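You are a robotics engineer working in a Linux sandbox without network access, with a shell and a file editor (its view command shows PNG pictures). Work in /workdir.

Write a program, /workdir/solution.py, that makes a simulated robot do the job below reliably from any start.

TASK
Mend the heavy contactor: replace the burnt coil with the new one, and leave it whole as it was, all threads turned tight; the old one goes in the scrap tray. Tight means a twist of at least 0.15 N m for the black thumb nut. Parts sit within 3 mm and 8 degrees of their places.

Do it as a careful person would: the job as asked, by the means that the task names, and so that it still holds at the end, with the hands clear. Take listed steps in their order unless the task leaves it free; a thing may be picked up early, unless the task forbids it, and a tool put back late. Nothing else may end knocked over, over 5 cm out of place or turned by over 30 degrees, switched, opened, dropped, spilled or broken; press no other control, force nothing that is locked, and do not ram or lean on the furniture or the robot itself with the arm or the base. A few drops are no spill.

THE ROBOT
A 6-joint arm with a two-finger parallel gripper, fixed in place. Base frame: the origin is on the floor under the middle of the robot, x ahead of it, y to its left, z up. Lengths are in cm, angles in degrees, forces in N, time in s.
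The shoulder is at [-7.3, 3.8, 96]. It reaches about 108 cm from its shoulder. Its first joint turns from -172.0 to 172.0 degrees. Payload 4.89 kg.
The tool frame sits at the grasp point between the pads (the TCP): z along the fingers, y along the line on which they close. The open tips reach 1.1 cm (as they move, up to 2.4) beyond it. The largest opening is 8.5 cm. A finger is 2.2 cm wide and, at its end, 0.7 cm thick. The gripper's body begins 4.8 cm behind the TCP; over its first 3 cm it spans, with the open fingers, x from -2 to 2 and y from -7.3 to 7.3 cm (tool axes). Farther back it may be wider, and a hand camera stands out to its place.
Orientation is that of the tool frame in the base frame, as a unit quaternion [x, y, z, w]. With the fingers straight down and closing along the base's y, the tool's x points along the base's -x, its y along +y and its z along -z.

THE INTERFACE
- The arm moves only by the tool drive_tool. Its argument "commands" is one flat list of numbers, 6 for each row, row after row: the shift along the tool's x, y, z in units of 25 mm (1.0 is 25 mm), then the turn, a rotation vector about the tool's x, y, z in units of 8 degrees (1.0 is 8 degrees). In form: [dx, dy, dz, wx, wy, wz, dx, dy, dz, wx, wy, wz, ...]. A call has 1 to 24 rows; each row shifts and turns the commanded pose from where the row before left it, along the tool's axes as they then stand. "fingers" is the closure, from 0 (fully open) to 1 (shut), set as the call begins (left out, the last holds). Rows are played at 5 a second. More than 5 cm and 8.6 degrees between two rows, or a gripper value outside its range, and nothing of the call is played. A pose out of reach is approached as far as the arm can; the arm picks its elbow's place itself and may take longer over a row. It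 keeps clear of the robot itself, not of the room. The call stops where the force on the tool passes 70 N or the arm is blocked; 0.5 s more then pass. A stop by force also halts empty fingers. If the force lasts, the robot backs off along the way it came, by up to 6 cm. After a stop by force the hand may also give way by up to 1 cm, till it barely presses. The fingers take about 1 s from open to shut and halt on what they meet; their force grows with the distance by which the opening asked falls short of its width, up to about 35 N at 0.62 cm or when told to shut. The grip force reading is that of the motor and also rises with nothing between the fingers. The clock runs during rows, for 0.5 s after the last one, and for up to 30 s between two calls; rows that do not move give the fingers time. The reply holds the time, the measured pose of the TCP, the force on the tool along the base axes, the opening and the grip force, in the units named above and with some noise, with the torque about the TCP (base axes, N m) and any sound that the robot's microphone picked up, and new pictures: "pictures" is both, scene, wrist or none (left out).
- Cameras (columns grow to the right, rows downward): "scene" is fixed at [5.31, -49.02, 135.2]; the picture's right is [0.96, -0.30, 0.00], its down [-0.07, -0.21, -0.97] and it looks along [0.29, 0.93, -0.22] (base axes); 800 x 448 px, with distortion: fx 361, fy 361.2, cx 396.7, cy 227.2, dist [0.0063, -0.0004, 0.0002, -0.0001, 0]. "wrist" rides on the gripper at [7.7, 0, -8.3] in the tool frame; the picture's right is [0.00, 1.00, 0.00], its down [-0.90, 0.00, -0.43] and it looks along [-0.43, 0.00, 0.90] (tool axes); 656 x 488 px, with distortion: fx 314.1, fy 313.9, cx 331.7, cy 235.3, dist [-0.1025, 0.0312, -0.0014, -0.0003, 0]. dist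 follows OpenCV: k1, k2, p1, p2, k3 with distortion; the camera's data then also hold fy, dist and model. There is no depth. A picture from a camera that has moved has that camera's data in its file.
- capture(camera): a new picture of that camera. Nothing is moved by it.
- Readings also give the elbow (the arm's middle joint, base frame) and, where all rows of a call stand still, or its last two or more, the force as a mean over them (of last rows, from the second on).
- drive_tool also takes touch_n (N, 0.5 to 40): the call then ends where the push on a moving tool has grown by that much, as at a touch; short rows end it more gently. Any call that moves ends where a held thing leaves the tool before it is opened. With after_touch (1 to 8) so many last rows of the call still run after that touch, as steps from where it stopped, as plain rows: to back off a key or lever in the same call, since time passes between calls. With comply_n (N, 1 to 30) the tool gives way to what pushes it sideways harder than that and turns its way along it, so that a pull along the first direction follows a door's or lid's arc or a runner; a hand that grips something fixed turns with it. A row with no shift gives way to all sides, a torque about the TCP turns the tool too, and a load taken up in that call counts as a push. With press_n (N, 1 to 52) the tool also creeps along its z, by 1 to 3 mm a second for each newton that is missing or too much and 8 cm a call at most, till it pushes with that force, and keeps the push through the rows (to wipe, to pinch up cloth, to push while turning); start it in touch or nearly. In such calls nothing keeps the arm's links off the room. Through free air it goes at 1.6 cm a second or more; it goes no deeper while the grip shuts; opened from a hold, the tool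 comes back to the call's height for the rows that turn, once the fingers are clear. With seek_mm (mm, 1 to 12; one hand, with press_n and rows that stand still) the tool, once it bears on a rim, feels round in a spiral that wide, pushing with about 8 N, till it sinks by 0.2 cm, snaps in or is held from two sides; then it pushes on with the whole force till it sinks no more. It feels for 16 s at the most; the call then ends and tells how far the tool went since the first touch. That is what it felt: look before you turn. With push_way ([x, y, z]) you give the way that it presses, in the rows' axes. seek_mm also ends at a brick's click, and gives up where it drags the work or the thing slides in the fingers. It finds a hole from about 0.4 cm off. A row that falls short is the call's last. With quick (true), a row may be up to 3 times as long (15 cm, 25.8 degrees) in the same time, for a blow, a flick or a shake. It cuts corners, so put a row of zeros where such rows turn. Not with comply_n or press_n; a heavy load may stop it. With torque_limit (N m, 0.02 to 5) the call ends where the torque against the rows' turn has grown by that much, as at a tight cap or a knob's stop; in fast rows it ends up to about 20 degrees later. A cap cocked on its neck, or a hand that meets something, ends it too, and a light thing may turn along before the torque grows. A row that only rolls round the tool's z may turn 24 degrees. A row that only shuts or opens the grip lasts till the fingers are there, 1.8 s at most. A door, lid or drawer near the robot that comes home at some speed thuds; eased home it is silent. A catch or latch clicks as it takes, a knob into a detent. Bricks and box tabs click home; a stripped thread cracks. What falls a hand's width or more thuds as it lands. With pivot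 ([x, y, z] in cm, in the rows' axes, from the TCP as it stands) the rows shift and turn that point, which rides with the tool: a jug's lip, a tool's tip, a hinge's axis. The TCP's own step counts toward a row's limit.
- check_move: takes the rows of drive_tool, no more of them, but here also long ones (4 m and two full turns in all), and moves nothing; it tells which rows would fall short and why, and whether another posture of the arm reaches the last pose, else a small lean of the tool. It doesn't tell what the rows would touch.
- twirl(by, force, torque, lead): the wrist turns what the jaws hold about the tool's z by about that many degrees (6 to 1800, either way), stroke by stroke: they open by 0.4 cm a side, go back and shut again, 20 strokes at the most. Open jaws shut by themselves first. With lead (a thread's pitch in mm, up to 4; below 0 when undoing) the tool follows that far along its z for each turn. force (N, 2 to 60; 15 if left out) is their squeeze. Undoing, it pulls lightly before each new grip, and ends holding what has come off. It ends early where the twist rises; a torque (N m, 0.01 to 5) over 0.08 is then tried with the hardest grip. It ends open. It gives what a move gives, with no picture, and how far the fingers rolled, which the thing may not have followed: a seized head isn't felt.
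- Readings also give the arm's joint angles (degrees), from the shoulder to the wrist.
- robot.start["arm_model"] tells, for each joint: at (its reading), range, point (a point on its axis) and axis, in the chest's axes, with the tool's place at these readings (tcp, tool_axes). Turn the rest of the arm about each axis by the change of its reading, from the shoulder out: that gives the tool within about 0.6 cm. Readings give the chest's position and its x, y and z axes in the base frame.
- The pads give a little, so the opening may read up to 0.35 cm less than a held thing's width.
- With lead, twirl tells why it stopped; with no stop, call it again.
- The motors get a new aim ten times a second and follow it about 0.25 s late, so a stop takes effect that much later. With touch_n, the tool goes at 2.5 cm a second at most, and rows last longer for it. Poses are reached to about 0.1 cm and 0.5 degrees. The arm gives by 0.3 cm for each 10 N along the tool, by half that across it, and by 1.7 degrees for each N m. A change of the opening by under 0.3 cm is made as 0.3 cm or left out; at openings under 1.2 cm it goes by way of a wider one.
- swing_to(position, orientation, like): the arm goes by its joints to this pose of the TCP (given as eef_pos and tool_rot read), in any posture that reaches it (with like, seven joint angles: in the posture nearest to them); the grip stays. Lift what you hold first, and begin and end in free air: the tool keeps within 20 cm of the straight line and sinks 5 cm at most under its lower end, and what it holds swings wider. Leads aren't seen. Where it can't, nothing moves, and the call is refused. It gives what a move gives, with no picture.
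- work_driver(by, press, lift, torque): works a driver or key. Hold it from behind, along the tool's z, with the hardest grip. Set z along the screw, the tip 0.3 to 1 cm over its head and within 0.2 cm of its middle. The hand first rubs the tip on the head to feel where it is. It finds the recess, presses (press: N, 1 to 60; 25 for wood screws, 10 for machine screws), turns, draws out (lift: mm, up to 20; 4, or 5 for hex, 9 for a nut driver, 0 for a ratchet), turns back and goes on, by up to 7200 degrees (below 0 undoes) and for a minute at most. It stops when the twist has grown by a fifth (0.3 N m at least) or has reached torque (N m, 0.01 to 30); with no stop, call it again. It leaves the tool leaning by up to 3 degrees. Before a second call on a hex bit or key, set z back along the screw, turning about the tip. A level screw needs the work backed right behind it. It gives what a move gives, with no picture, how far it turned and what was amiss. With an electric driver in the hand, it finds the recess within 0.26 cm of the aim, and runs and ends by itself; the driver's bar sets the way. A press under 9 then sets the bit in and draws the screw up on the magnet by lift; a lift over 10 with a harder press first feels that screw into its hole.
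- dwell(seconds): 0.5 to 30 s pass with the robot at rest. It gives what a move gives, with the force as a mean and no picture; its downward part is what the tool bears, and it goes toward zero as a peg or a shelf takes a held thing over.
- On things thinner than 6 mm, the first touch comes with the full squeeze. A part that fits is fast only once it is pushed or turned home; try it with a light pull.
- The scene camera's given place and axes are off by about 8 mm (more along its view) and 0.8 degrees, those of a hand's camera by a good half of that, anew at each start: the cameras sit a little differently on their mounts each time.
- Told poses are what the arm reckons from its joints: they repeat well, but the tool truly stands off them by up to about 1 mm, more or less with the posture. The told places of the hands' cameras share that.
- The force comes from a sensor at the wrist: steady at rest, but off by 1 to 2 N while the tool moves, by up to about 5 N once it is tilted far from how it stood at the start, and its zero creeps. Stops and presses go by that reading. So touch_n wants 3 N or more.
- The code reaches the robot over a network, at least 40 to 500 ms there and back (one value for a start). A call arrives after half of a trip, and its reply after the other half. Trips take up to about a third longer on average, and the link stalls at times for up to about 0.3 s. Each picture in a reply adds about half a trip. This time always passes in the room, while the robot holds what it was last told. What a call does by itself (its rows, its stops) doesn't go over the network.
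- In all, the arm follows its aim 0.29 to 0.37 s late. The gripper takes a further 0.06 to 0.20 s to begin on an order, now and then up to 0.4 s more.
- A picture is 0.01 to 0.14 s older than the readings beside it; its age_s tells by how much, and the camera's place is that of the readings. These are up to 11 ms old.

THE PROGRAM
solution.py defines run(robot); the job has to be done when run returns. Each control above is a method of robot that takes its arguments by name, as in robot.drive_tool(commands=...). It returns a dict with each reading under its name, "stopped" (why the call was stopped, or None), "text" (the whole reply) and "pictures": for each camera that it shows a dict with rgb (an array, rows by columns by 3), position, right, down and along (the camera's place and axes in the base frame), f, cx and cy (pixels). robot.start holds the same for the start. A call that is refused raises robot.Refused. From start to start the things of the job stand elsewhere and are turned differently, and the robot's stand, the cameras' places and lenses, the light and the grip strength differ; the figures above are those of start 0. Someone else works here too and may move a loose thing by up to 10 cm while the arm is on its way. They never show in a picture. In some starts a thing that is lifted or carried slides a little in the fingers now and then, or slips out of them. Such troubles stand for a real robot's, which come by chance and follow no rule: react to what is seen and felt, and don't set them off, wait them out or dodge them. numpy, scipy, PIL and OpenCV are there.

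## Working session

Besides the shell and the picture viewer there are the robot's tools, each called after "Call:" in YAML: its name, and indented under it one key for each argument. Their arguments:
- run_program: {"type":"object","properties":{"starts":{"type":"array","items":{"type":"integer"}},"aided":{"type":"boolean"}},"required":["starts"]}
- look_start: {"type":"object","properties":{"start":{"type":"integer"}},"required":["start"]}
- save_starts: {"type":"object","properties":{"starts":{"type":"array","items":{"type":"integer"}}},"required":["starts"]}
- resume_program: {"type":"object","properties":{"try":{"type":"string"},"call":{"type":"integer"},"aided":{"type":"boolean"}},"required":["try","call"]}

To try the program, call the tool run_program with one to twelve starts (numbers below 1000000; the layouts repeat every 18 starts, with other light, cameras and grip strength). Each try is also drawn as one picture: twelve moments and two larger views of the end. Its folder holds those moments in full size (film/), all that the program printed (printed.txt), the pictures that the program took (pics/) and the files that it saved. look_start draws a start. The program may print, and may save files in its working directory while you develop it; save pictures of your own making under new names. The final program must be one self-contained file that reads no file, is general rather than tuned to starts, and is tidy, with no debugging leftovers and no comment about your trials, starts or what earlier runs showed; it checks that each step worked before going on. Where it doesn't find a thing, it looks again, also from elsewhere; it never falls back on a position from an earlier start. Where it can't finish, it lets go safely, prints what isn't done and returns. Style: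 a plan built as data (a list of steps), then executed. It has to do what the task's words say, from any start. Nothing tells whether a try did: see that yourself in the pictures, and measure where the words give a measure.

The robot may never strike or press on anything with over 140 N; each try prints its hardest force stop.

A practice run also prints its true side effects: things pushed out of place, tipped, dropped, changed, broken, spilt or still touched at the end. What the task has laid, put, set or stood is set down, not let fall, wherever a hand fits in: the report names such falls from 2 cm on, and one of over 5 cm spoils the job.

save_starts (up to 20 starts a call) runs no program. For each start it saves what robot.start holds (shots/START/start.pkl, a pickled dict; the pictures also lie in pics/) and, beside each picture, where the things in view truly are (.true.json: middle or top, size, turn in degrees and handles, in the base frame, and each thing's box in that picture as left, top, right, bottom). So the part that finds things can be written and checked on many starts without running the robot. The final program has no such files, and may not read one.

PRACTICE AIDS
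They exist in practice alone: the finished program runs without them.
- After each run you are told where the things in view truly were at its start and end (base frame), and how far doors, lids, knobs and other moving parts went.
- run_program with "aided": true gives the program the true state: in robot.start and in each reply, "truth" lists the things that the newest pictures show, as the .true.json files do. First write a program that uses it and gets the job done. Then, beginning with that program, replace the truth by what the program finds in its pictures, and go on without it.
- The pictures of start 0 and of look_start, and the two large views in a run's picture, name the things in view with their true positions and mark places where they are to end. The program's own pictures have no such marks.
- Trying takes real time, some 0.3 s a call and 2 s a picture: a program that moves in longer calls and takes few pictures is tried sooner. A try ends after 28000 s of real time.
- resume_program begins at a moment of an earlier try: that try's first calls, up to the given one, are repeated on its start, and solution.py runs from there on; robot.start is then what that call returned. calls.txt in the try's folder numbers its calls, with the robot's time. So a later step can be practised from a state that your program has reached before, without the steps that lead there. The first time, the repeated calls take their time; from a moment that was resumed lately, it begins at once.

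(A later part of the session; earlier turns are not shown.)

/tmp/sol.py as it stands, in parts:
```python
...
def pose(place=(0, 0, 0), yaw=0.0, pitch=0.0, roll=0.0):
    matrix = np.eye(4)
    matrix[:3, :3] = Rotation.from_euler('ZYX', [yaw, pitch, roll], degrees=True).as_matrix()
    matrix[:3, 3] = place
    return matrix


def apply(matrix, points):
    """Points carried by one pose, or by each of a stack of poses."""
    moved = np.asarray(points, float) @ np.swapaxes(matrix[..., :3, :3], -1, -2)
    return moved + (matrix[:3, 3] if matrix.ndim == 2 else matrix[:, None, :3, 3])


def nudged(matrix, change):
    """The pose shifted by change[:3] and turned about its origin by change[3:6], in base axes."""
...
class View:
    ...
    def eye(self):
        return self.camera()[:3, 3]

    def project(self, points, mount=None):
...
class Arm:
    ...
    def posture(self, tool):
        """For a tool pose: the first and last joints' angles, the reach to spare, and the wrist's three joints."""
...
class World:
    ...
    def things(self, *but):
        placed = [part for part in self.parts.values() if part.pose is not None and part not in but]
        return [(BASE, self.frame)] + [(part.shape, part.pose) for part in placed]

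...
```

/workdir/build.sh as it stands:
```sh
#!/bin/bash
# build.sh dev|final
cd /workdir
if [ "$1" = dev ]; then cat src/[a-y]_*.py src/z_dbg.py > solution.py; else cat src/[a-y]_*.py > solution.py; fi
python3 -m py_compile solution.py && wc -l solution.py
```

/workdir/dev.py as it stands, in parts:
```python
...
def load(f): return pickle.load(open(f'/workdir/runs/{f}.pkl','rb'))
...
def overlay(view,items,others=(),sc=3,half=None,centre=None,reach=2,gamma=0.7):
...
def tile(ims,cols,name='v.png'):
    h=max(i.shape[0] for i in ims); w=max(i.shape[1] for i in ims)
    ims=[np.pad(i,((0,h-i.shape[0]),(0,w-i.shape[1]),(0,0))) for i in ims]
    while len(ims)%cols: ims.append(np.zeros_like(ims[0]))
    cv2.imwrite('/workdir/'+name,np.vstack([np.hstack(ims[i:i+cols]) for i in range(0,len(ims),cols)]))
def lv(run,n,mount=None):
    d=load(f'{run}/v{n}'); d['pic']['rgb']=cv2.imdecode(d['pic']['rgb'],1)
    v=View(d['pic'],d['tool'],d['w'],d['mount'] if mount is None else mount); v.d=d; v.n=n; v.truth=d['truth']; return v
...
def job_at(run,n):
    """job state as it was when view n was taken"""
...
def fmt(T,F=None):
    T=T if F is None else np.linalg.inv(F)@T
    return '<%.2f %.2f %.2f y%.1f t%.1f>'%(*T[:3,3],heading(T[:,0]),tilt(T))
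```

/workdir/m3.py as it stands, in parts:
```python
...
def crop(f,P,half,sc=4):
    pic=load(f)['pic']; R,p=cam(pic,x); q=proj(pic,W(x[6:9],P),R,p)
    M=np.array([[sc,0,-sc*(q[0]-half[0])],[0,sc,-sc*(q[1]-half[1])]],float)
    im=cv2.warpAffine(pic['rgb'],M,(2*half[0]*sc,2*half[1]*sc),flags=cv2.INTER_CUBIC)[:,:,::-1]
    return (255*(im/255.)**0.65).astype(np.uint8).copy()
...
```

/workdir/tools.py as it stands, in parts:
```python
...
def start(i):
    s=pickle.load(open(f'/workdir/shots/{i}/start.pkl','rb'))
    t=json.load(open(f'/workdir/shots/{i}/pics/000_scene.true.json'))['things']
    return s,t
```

Call:
resume_program:
  try: "013_start205"
  call: 180

```text
start 205: the program ran to its end; ended at 1089 s after 0 calls; force stops 0; side effects: hc coil is still touched; picture: runs/014_start205/film.png
truly, at the start (base frame, cm): new coil middle [73.9, -20.0, 75.7], turned 52.0 degrees; terminal head middle [64.0, -11.0, 82.2], turned -90.0 degrees; arc cover middle [64.0, -11.0, 84.1], turned -90.0 degrees; black thumb nut middle [64.0, -5.9, 85.5], turned -90.0 degrees; black thumb nut middle [64.0, -16.1, 85.5], turned -90.0 degrees; burnt coil middle [64.0, -11.0, 77.5], turned -90.0 degrees; scrap tray top [57.5, -29.0, 74.4], turned 90.0 degrees; scrap tray middle [57.5, -29.0, 75.3], turned -90.0 degrees
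truly, at the end (base frame, cm): new coil middle [77.4, -20.7, 81.4], turned 1.0 degrees; return spring middle [64.1, 1.1, 75.1], turned -90.0 degrees; return spring middle [60.1, 1.0, 75.1], turned -90.0 degrees; magnet carrier middle [68.1, -27.9, 75.4], turned -90.0 degrees; terminal head middle [76.9, -5.9, 75.2], turned -69.0 degrees; arc cover middle [53.1, -11.1, 74.7], turned -90.0 degrees; black thumb nut middle [56.0, 0.0, 74.7], turned -91.0 degrees; black thumb nut middle [74.0, -28.1, 74.7], turned -91.0 degrees; burnt coil middle [57.6, -28.9, 76.1], turned -90.0 degrees; scrap tray top [57.5, -29.0, 74.4], turned 90.0 degrees; contactor leaflet middle [94.9, -16.6, 87.3], turned -99.0 degrees; scrap tray middle [57.5, -29.0, 75.3], turned -90.0 degrees; grey plug middle [72.2, -43.7, 74.6], turned -90.0 degrees; grey plug middle [72.2, -48.5, 74.6], turned -90.0 degrees; grey lead middle [59.4, -46.1, 74.3]; red plug middle [72.2, -53.9, 74.6], turned -90.0 degrees
[-9.5, 55.0, 0.0, 84.0, 155.9, 149.6, -108.6] [40.47, -5.01, 120.4] [77.4, -19.51, 81.94] [-0.606, 0.612, -0.361, -0.357] stopped in row 17: the arm was blocked (forearm on something outside); the commanded pose is now the measured one
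```

View /workdir/runs/014_start205/film.png

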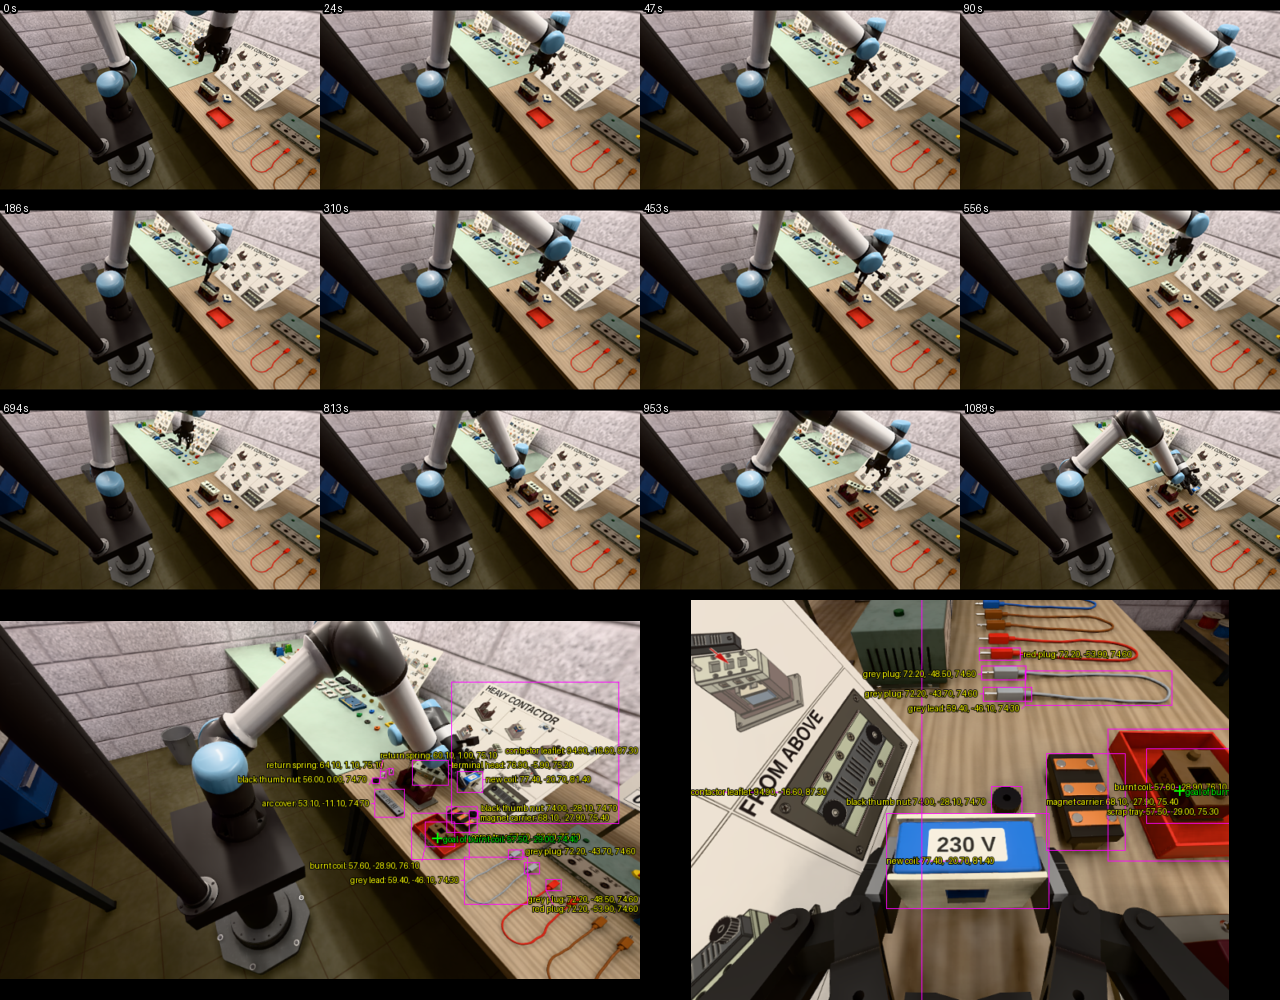

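```bash
cd /workdir && ./build.sh dev && cat > t24.py <<'E'
from dev import *
r='013_start205'; j=job_at(r,87); w=j.world; a=j.arm; Fi=np.linalg.inv(w.frame)
T=pose([77.4,-19.51,81.94]); T[:3,:3]=Rotation.from_quat([-0.606,0.612,-0.361,-0.357]).as_matrix()
p=a.posture(T); print(p[:3],p.joints.round(1),apply(Fi,p.joints).round(1),apply(Fi,[40.47,-5.01,120.4]))
m=a.robot.start['arm_model']; q=[-9.5,55.0,0.0,84.0,155.9,149.6,-108.6]; M=np.eye(4)
for i in range(7):
    P=np.array(m['point'][i]); print(i,(apply(M,P)+[0,0,96]).round(1),apply(Fi,apply(M,P)+[0,0,96]).round(1))
    M=M@pose(P)@nudged(np.eye(4),[0,0,0,*(np.array(m['axis'][i])*(q[i]-m['at'][i]))])@pose(-P)
print(apply(M,m['tcp'])+[0,0,96])
E
python3 t24.py
```

```text
1530 solution.py
(np.float64(-9.475445480835177), -108.4865264978172, np.float64(20.922635571613647)) [[ 77.4   1.7  93.7]
 [ 67.9   3.2  90.8]
 [ 65.7 -10.   90.8]] [[-12.6  13.3  19.6]
 [-14.2   3.9  16.8]
 [ -1.    1.7  16.8]] [ -5.99094074 -23.58249773  46.3697807 ]
0 [ 6.  0. 96.] [-11. -58.  22.]
1 [ 8.3 13.6 96. ] [-24.6 -55.8  22. ]
2 [ 8.3 13.6 96. ] [-24.6 -55.8  22. ]
3 [ 40.4  -5.  120.4] [ -6.  -23.6  46.3]
4 [65.8 -9.3 90.8] [-1.7  1.8 16.8]
5 [67.9  3.2 90.8] [-14.2   3.9  16.8]
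6 [77.4 -7.1 88.8] [-3.9 13.3 14.8]
[ 77.40291591 -19.52226629  81.9676025 ]
```

```bash
cd /workdir && awk '$1>982 && $1<1000' runs/013_start205/log.txt | cut -c1-170; awk '$1>1026 && $1<1040' runs/013_start205/log.txt | cut -c1-170; echo; awk '$1>884 && $1<1090' runs/013_start209/log.txt | grep -v -E 'locate|inspect'| cut -c1-170; echo;  awk '$1>954 && $1<1002' runs/013_start211/log.txt | cut -c1-170
```

```text
  982.6    locate terminal head [v75 v76] = [[<-5.09 12.95 0.00 y-159 t0> 1.01] [<-5.09 12.95 0.00 y-159 t0> 1.01]] (3.9s)
  982.6    inspect terminal head = True (4.0s)
  982.6    search terminal head = True (11.0s)
  982.6    shift new coil <2.90 17.63 3.45 y105 t161> seat call 156
  982.6    choose_grasp new coil seat = Grasp(<3.47 17.79 3.05 y15 t172> w5.8 o7.4 -> <7.60 13.00 2.29 y90 t90> bench) (1.6s)
  993.6    fit_level new coil <2.90 17.63 3.45 y105 t161> [v77] = [<2.89 17.56 3.45 y105 t161> 0.89] 
  998.9    pick new coil = False 
  998.9 >> search new coil
 1026.4    locate new coil [v80 v81] = [[<2.86 17.61 3.43 y-75 t161> 0.88] [<2.86 17.61 3.44 y105 t161> 0.88]] (3.3s)
 1026.4    inspect new coil = True (3.5s)
 1026.4    search new coil = True (9.1s)
 1026.4    shift new coil <2.86 17.61 3.43 y105 t161> seat call 166
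 1026.4    choose_grasp new coil seat = Grasp(<3.55 17.79 3.00 y15 t164> w5.8 o7.4 -> <7.60 13.00 2.29 y90 t90> bench) (1.8s)
 1034.6    fit_level new coil <2.86 17.61 3.43 y105 t161> [v82] = [<2.90 17.60 3.43 y106 t161> 0.88] 
 1039.6    pick new coil = False 
 1039.6 >> search new coil

  884.5    search burnt coil = True (11.6s)
  884.5    shift burnt coil <4.23 6.03 2.29 y14 t90> tray call 157
  884.5    choose_grasp burnt coil tray = Grasp(<4.75 7.59 3.34 y14 t140> w2.8 o4.4 -> <26.00 -2.40 2.89 y90 t90> bench) (1.7s)
  894.7    fit_level burnt coil <4.23 6.03 2.29 y14 t90> [v69] = [<3.85 5.87 2.29 y14 t90> 0.83] 
  898.6    fit_level burnt coil <3.85 5.87 2.29 y14 t90> [v70] = [<4.05 5.93 2.29 y15 t90> 0.64] 
  900.3    pick burnt coil = True 
  904.9    carry <26.00 -2.40 2.89 y90 t90> = True 
  908.5      feel_down True short -0.06 slide 0.00 xy [0.1  0.05] F [-0.2, -2.1, 2.4] w 2.8
  908.5    set_down <26.00 -2.40 2.89 y90 t90> bench = True 
  911.5    fit_level burnt coil <26.10 -2.35 2.89 y90 t90> [v71] = [<26.19 -2.36 2.89 y90 t90> 0.76] 
  911.5    shift burnt coil <26.19 -2.36 2.89 y90 t90> tray call 164
  911.5    choose_grasp burnt coil tray = Grasp(<26.18 -0.13 3.87 y90 t148> w4.6 o6.2 -> <12.80 10.03 0.40 y-64 t0> tray) 
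  924.8    fit_level burnt coil <26.19 -2.36 2.89 y90 t90> [v72] = [<26.13 -2.38 2.89 y90 t90> 0.84] 
  928.8    fit_level burnt coil <26.13 -2.38 2.89 y90 t90> [v73] = [<26.14 -2.40 2.89 y90 t90> 0.84] 
  930.5    pick burnt coil = True 
  933.6    ! call 170 stopped in row 12: the held thing left the tool <19.67 4.48 8.66 y102 t164> w 3.75
  933.6    carry <12.80 10.03 0.40 y-64 t0> = False 
  933.6 >> put_aside
  936.6 >> search burnt coil
  957.1    search burnt coil = True (9.8s)
  957.1    shift burnt coil <22.19 -1.31 3.50 y-91 t180> tray call 176
  957.1    choose_grasp burnt coil tray = Grasp(<22.95 -1.32 2.62 y179 t124> w5.8 o7.4 -> <26.01 -0.99 2.29 y-45 t90> bench) (1.2s)
  967.0    fit_level burnt coil <22.19 -1.31 3.50 y-91 t180> [v78] = [<22.22 -1.31 3.50 y-91 t180> 0.84] 
  970.8    fit_level burnt coil <22.22 -1.31 3.50 y-91 t180> [v79] = [<22.18 -1.30 3.50 y-91 t180> 0.80] 
  972.5    pick burnt coil = True 
  977.2    carry <26.01 -0.99 2.29 y-45 t90> = True 
  980.8      feel_down True short 0.01 slide 0.00 xy [-0.05  0.07] F [-0.9, -0.9, 1.2] w 5.8
  980.8    set_down <26.01 -0.99 2.29 y-45 t90> bench = True 
  983.6    fit_level burnt coil <25.96 -0.92 2.29 y-45 t90> [v80] = [<26.06 -0.84 2.29 y-45 t90> 0.78] 
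  983.6    shift burnt coil <26.06 -0.84 2.29 y-45 t90> tray call 183
  983.6    choose_grasp burnt coil tray = Grasp(<26.34 0.86 3.20 y-45 t132> w2.8 o4.4 -> <24.60 0.00 2.89 y-180 t90> bench) 
  992.9    fit_level burnt coil <26.06 -0.84 2.29 y-45 t90> [v81] = [<26.02 -0.94 2.29 y-45 t90> 0.85] 
  996.6    fit_level burnt coil <26.02 -0.94 2.29 y-45 t90> [v82] = [<29.54 -4.50 2.29 y-46 t90> 0.27] 
  998.1    pick burnt coil = False 
  998.1 >> search burnt coil
 1061.0    search burnt coil = True (25.9s)
 1061.0    shift burnt coil <26.01 -0.87 2.29 y-45 t90> tray call 200
 1061.0    choose_grasp burnt coil tray = Grasp(<26.28 0.84 3.20 y-45 t132> w2.8 o4.4 -> <24.60 0.00 2.89 y180 t90> bench) 
 1068.6    fit_level burnt coil <26.01 -0.87 2.29 y-45 t90> [v91] = [<26.03 -0.92 2.29 y-45 t90> 0.81] 
 1072.4    fit_level burnt coil <26.03 -0.92 2.29 y-45 t90> [v92] = [<27.78 -2.73 2.29 y-45 t90> 0.38] 
 1074.0    pick burnt coil = True 
 1078.8    carry <24.60 0.00 2.89 y180 t90> = True 
 1082.9      feel_down True short -0.96 slide 0.00 xy [ 0.04 -0.02] F [-0.3, -0.2, -2.3] w 2.8
 1082.9    set_down <24.60 0.00 2.89 y180 t90> bench = True 
 1085.7    fit_level burnt coil <24.64 -0.01 2.89 y180 t90> [v93] = [<24.66 1.23 2.89 y180 t90> 0.27] 
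 1085.7 >> search burnt coil

  955.0    fit_level new coil <-0.03 0.05 1.80 y0 t0> [v73] = [<-0.00 0.03 1.80 y-0 t0> 0.92] 
  955.0 >> fit right spring
  955.0    shift right spring <16.64 -3.93 0.68 y29 t90> seat call 164
  955.0    choose_grasp right spring seat = Grasp(<16.99 -4.99 2.66 y-151 t172> w2.2 o3.8 -> <11.39 -9.08 0.68 y34 t90> bench) (1.3s)
  961.4    fit_level right spring <16.64 -3.93 0.68 y29 t90> [v74] = [<16.64 -3.93 0.68 y29 t90> 0.46] 
  965.9    pick right spring = False 
  965.9 >> search right spring
  977.2    locate right spring [v75 v76] = [[<17.58 -5.94 1.49 y32 t90> 0.77] [<16.43 -4.07 1.43 y32 t90> 0.69]] (4.5s)
  991.2    locate right spring [v77 v78] = [[<17.64 -5.91 1.69 y31 t90> 0.58] [<16.53 -4.01 1.69 y31 t89> 0.58]] (3.0s)
  991.2    inspect right spring = True (3.2s)
  991.2    search right spring = True (7.9s)
  991.2    shift right spring <17.64 -5.91 1.69 y31 t90> seat call 175
  991.2    choose_grasp right spring seat = Grasp(<16.55 -4.05 3.82 y120 t156> w1.5 o3.1 -> <14.00 -11.00 0.00 y0 t0> bench) 
 1001.1    fit_level right spring <17.64 -5.91 1.69 y31 t90> [v79] = [<16.16 -5.05 1.69 y26 t90> 0.20] 
 1001.1    pick right spring = False 
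 1001.1 >> search right spring
```

```bash
cd /workdir && cat > crop.py <<'E'
from dev import *
# crop.py run part n...: crops round the believed (or last) pose, with overlay
r,name=sys.argv[1:3]; ims=[]
for n in map(int,sys.argv[3:]):
    j=job_at(r,n); w=j.world; p=w.parts[name]; v=lv(r,n)
    T=p.pose
    k=n
    while T is None:
        k+=1; T=load(f'{r}/v{k}')['poses'][name][0]
    im=overlay(v,[(p.shape,T)],w.things(p),sc=3,half=(80,80)); cv2.putText(im,str(n),(5,20),0,0.7,(0,255,255),2); ims.append(im)
    print(n,fmt(T,w.frame),[ (fmt(pose(t['centre'],t['yaw']),w.frame),t['tilt']) for t in v.truth or [] if name.split()[-1] in t['name']])
tile(ims,min(4,len(ims)))
E
python3 crop.py 013_start211 'right spring' 62 63 74 75 76 77 78 79; grep -E 'locate right spring' runs/013_start211/log.txt | head -6 | cut -c1-160
```

```text
62 <16.64 -3.93 0.68 y29.4 t90.0> [('<36.91 -52.01 -68.66 y22.0 t0.0>', 90)]
63 <16.64 -3.93 0.68 y29.4 t90.0> [('<-11.99 5.02 1.14 y0.0 t0.0>', 0), ('<36.91 -52.01 -68.66 y22.0 t0.0>', 90)]
74 <16.64 -3.93 0.68 y29.4 t90.0> []
75 <17.64 -5.91 1.69 y30.6 t90.1> [('<-11.99 5.02 1.14 y0.0 t0.0>', 0), ('<36.91 -52.01 -68.66 y22.0 t0.0>', 90)]
76 <17.64 -5.91 1.69 y30.6 t90.1> [('<-11.99 5.02 1.14 y0.0 t0.0>', 0)]
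77 <17.64 -5.91 1.69 y30.6 t90.1> [('<-11.99 5.02 1.14 y0.0 t0.0>', 0)]
78 <17.64 -5.91 1.69 y30.6 t90.1> [('<36.91 -52.01 -68.66 y22.0 t0.0>', 90)]
79 <17.64 -5.91 1.69 y30.6 t90.1> []
  793.5    locate right spring [v51 v52] = [[<18.62 -5.64 2.46 y38 t97> 0.54] [<17.55 -3.74 2.17 y33 t82> 0.51]] (5.9s)
  809.4    locate right spring [v53 v54] = [[<17.70 -5.72 0.68 y-146 t90> 0.69] [<17.69 -5.73 0.69 y-147 t90> 0.70]] (4.1s)
  879.6    locate right spring [v62 v63] = [[<17.66 -5.70 0.68 y33 t90> 0.57] [<12.62 -15.63 6.21 y-104 t46> 0.33]] (4.2s)
  894.2    locate right spring [v64 v65] = [[<16.51 -3.99 0.45 y38 t89> 0.52] [<17.73 -5.94 0.52 y40 t92> 0.52]] (2.9s)
  906.8    locate right spring [v66 v67] = [[<16.64 -3.93 0.68 y29 t90> 0.56] [<17.73 -5.95 0.81 y31 t91> 0.47]] (3.0s)
  977.2    locate right spring [v75 v76] = [[<17.58 -5.94 1.49 y32 t90> 0.77] [<16.43 -4.07 1.43 y32 t90> 0.69]] (4.5s)
```

View /workdir/v.png

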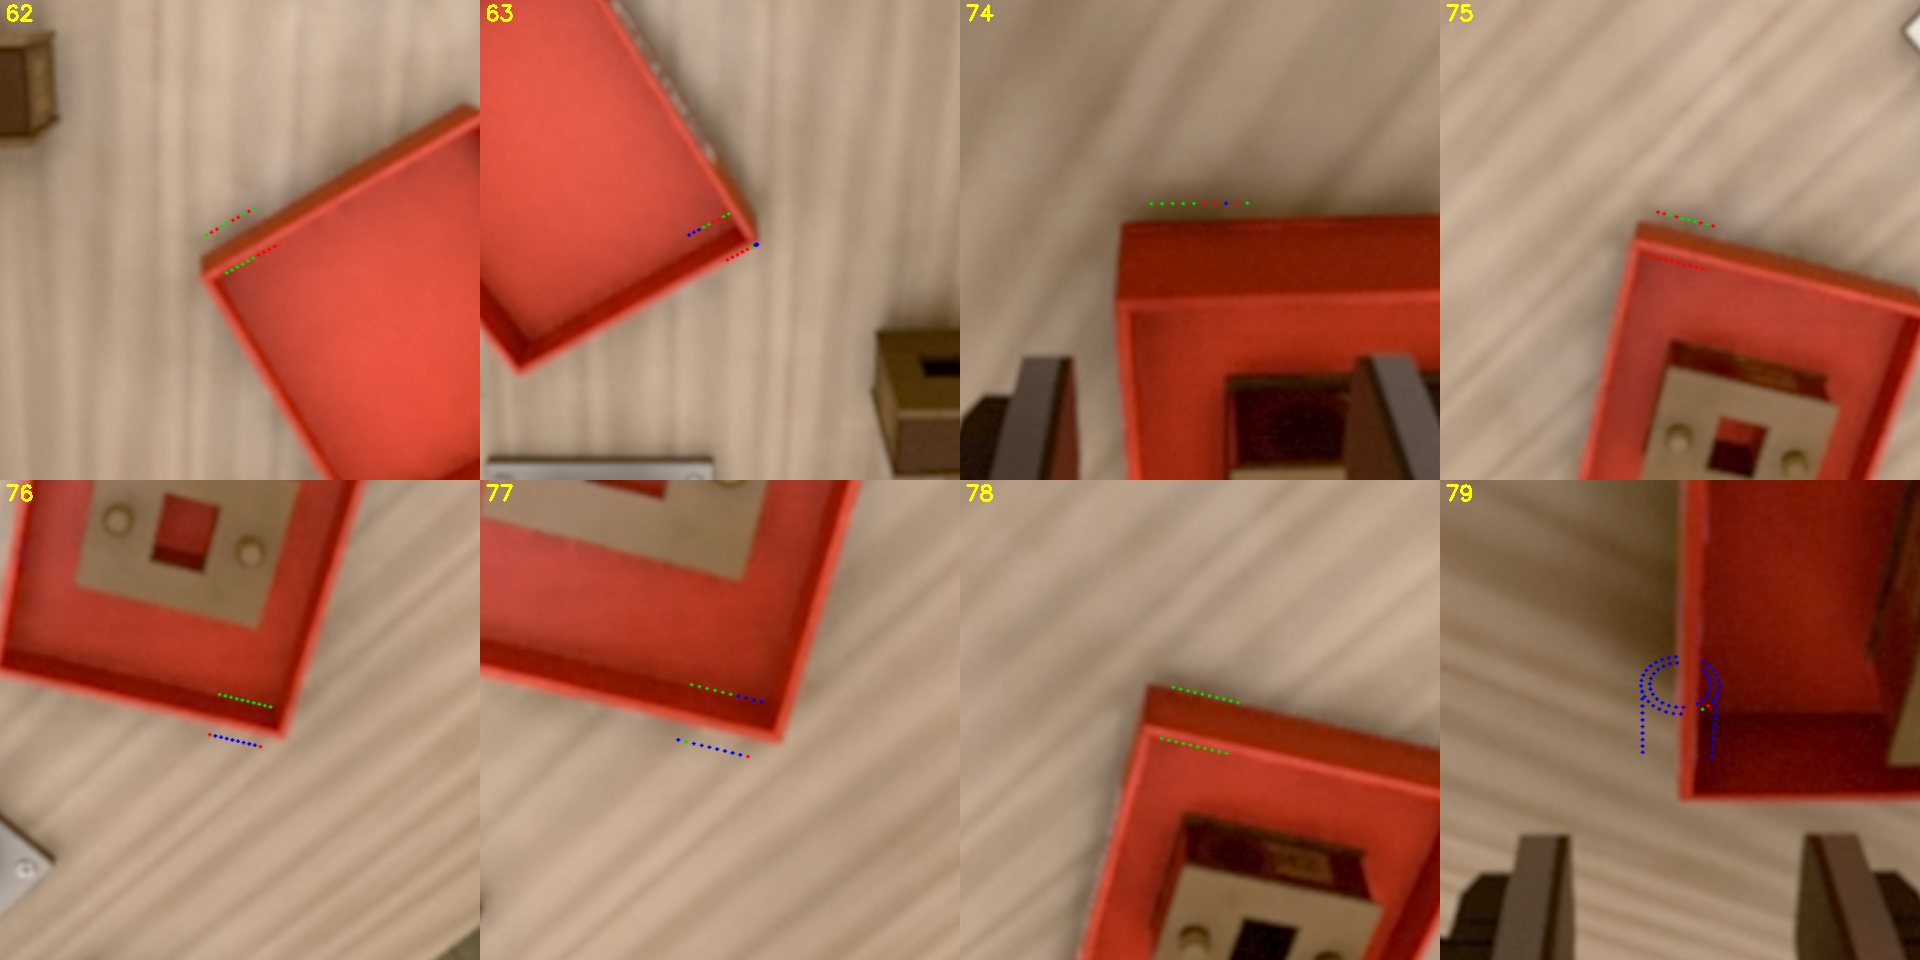

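```bash
cd /workdir && cat > t25.py <<'E'
from dev import *
r='013_start209'; ims=[]
for n in (56,57,58,59,60,61,62,52,53,54):
    j=job_at(r,n); w=j.world; v=lv(r,n); t=[t for t in v.truth if 'spring' in t['name']]
    c=apply(w.frame,(-12.5,-0.7,0.7) if n>55 else (-10.7,-6.1,1.1)); print(n,[(fmt(pose(x['centre'],x['yaw']),w.frame),x['tilt']) for x in t])
    if n==62: c=v.tool[:3,3]
    px=v.project(c); sc=5; o=px-40
    im=cv2.warpAffine(np.asarray(v.lens['rgb'])[:,:,::-1].copy(),np.array([[sc,0,-sc*o[0]],[0,sc,-sc*o[1]]],float),(400,400),flags=cv2.INTER_CUBIC); ims.append(im)
tile(ims,5)
E
python3 t25.py; awk '$1>816 && $1<850' runs/013_start209/log.txt | cut -c1-170
```

```text
56 [('<-10.71 -6.14 1.08 y0.1 t0.0>', 0), ('<-12.12 -0.64 0.78 y114.1 t0.0>', 90)]
57 [('<-10.71 -6.14 1.08 y0.1 t0.0>', 0), ('<-12.12 -0.64 0.78 y114.1 t0.0>', 90)]
58 [('<-10.71 -6.14 1.08 y0.1 t0.0>', 0), ('<-12.12 -0.64 0.78 y114.1 t0.0>', 90)]
59 [('<-10.71 -6.14 1.08 y0.1 t0.0>', 0), ('<-12.12 -0.64 0.78 y114.1 t0.0>', 90)]
60 [('<-10.71 -6.14 1.08 y0.1 t0.0>', 0), ('<-12.12 -0.64 0.78 y114.1 t0.0>', 90)]
61 [('<-10.71 -6.14 1.08 y0.1 t0.0>', 0), ('<-12.12 -0.64 0.78 y114.1 t0.0>', 90)]
62 []
52 [('<-10.71 -6.14 1.08 y0.1 t0.0>', 0), ('<1.98 -0.03 5.68 y0.1 t0.0>', 0)]
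53 [('<-10.71 -6.14 1.08 y0.1 t0.0>', 0), ('<1.98 -0.03 5.68 y0.1 t0.0>', 0)]
54 [('<1.98 -0.03 5.68 y0.1 t0.0>', 0)]
  816.4    locate right spring [v58 v59] = [[<-13.29 -1.16 0.56 y74 t58> 0.61] [<-11.65 -0.28 1.72 y74 t121> 0.61]] (2.8s)
  816.4    inspect right spring = True (3.1s)
  816.4    search right spring = True (10.1s)
  816.4    shift right spring <-13.29 -1.16 0.56 y74 t58> bench call 136
  816.4    choose_grasp right spring bench = Grasp(<-11.93 -0.43 2.92 y28 t172> w1.5 o3.1 -> <-13.00 0.00 0.00 y45 t0> bench) (1.6s)
  824.2    fit_level right spring <-13.29 -1.16 0.56 y74 t58> [v60] = [<-13.18 -1.15 0.56 y72 t58> 0.59] 
  828.3    fit_level right spring <-13.18 -1.15 0.56 y72 t58> [v61] = [<-13.25 -1.21 0.56 y73 t58> 0.52] 
  830.7    pick right spring = True 
  834.0    carry <-13.00 0.00 0.00 y45 t0> = True 
  837.3      feel_down True short 0.19 slide 0.00 xy [-0.  0.] F [-0.1, -2.1, 2.2] w 1.45
  837.3    set_down <-13.00 0.00 0.00 y45 t0> bench = True 
  840.1    fit_level right spring <-13.00 0.00 0.00 y45 t0> [v62] = [<-13.30 -0.14 0.00 y45 t0> 0.93] 
  840.1 >> scrap burnt coil
  840.1    shift burnt coil <0.00 -0.00 1.80 y0 t0> tray call 143
  840.1    choose_grasp burnt coil tray = Grasp(<0.00 -0.00 4.35 y0 t180> w4.6 o6.2 -> <12.80 10.03 0.40 y-19 t0> tray) 
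  846.1    fit_level burnt coil <0.00 -0.00 1.80 y0 t0> [v63] = [<-0.02 -0.03 1.80 y0 t0> 0.94] 
```

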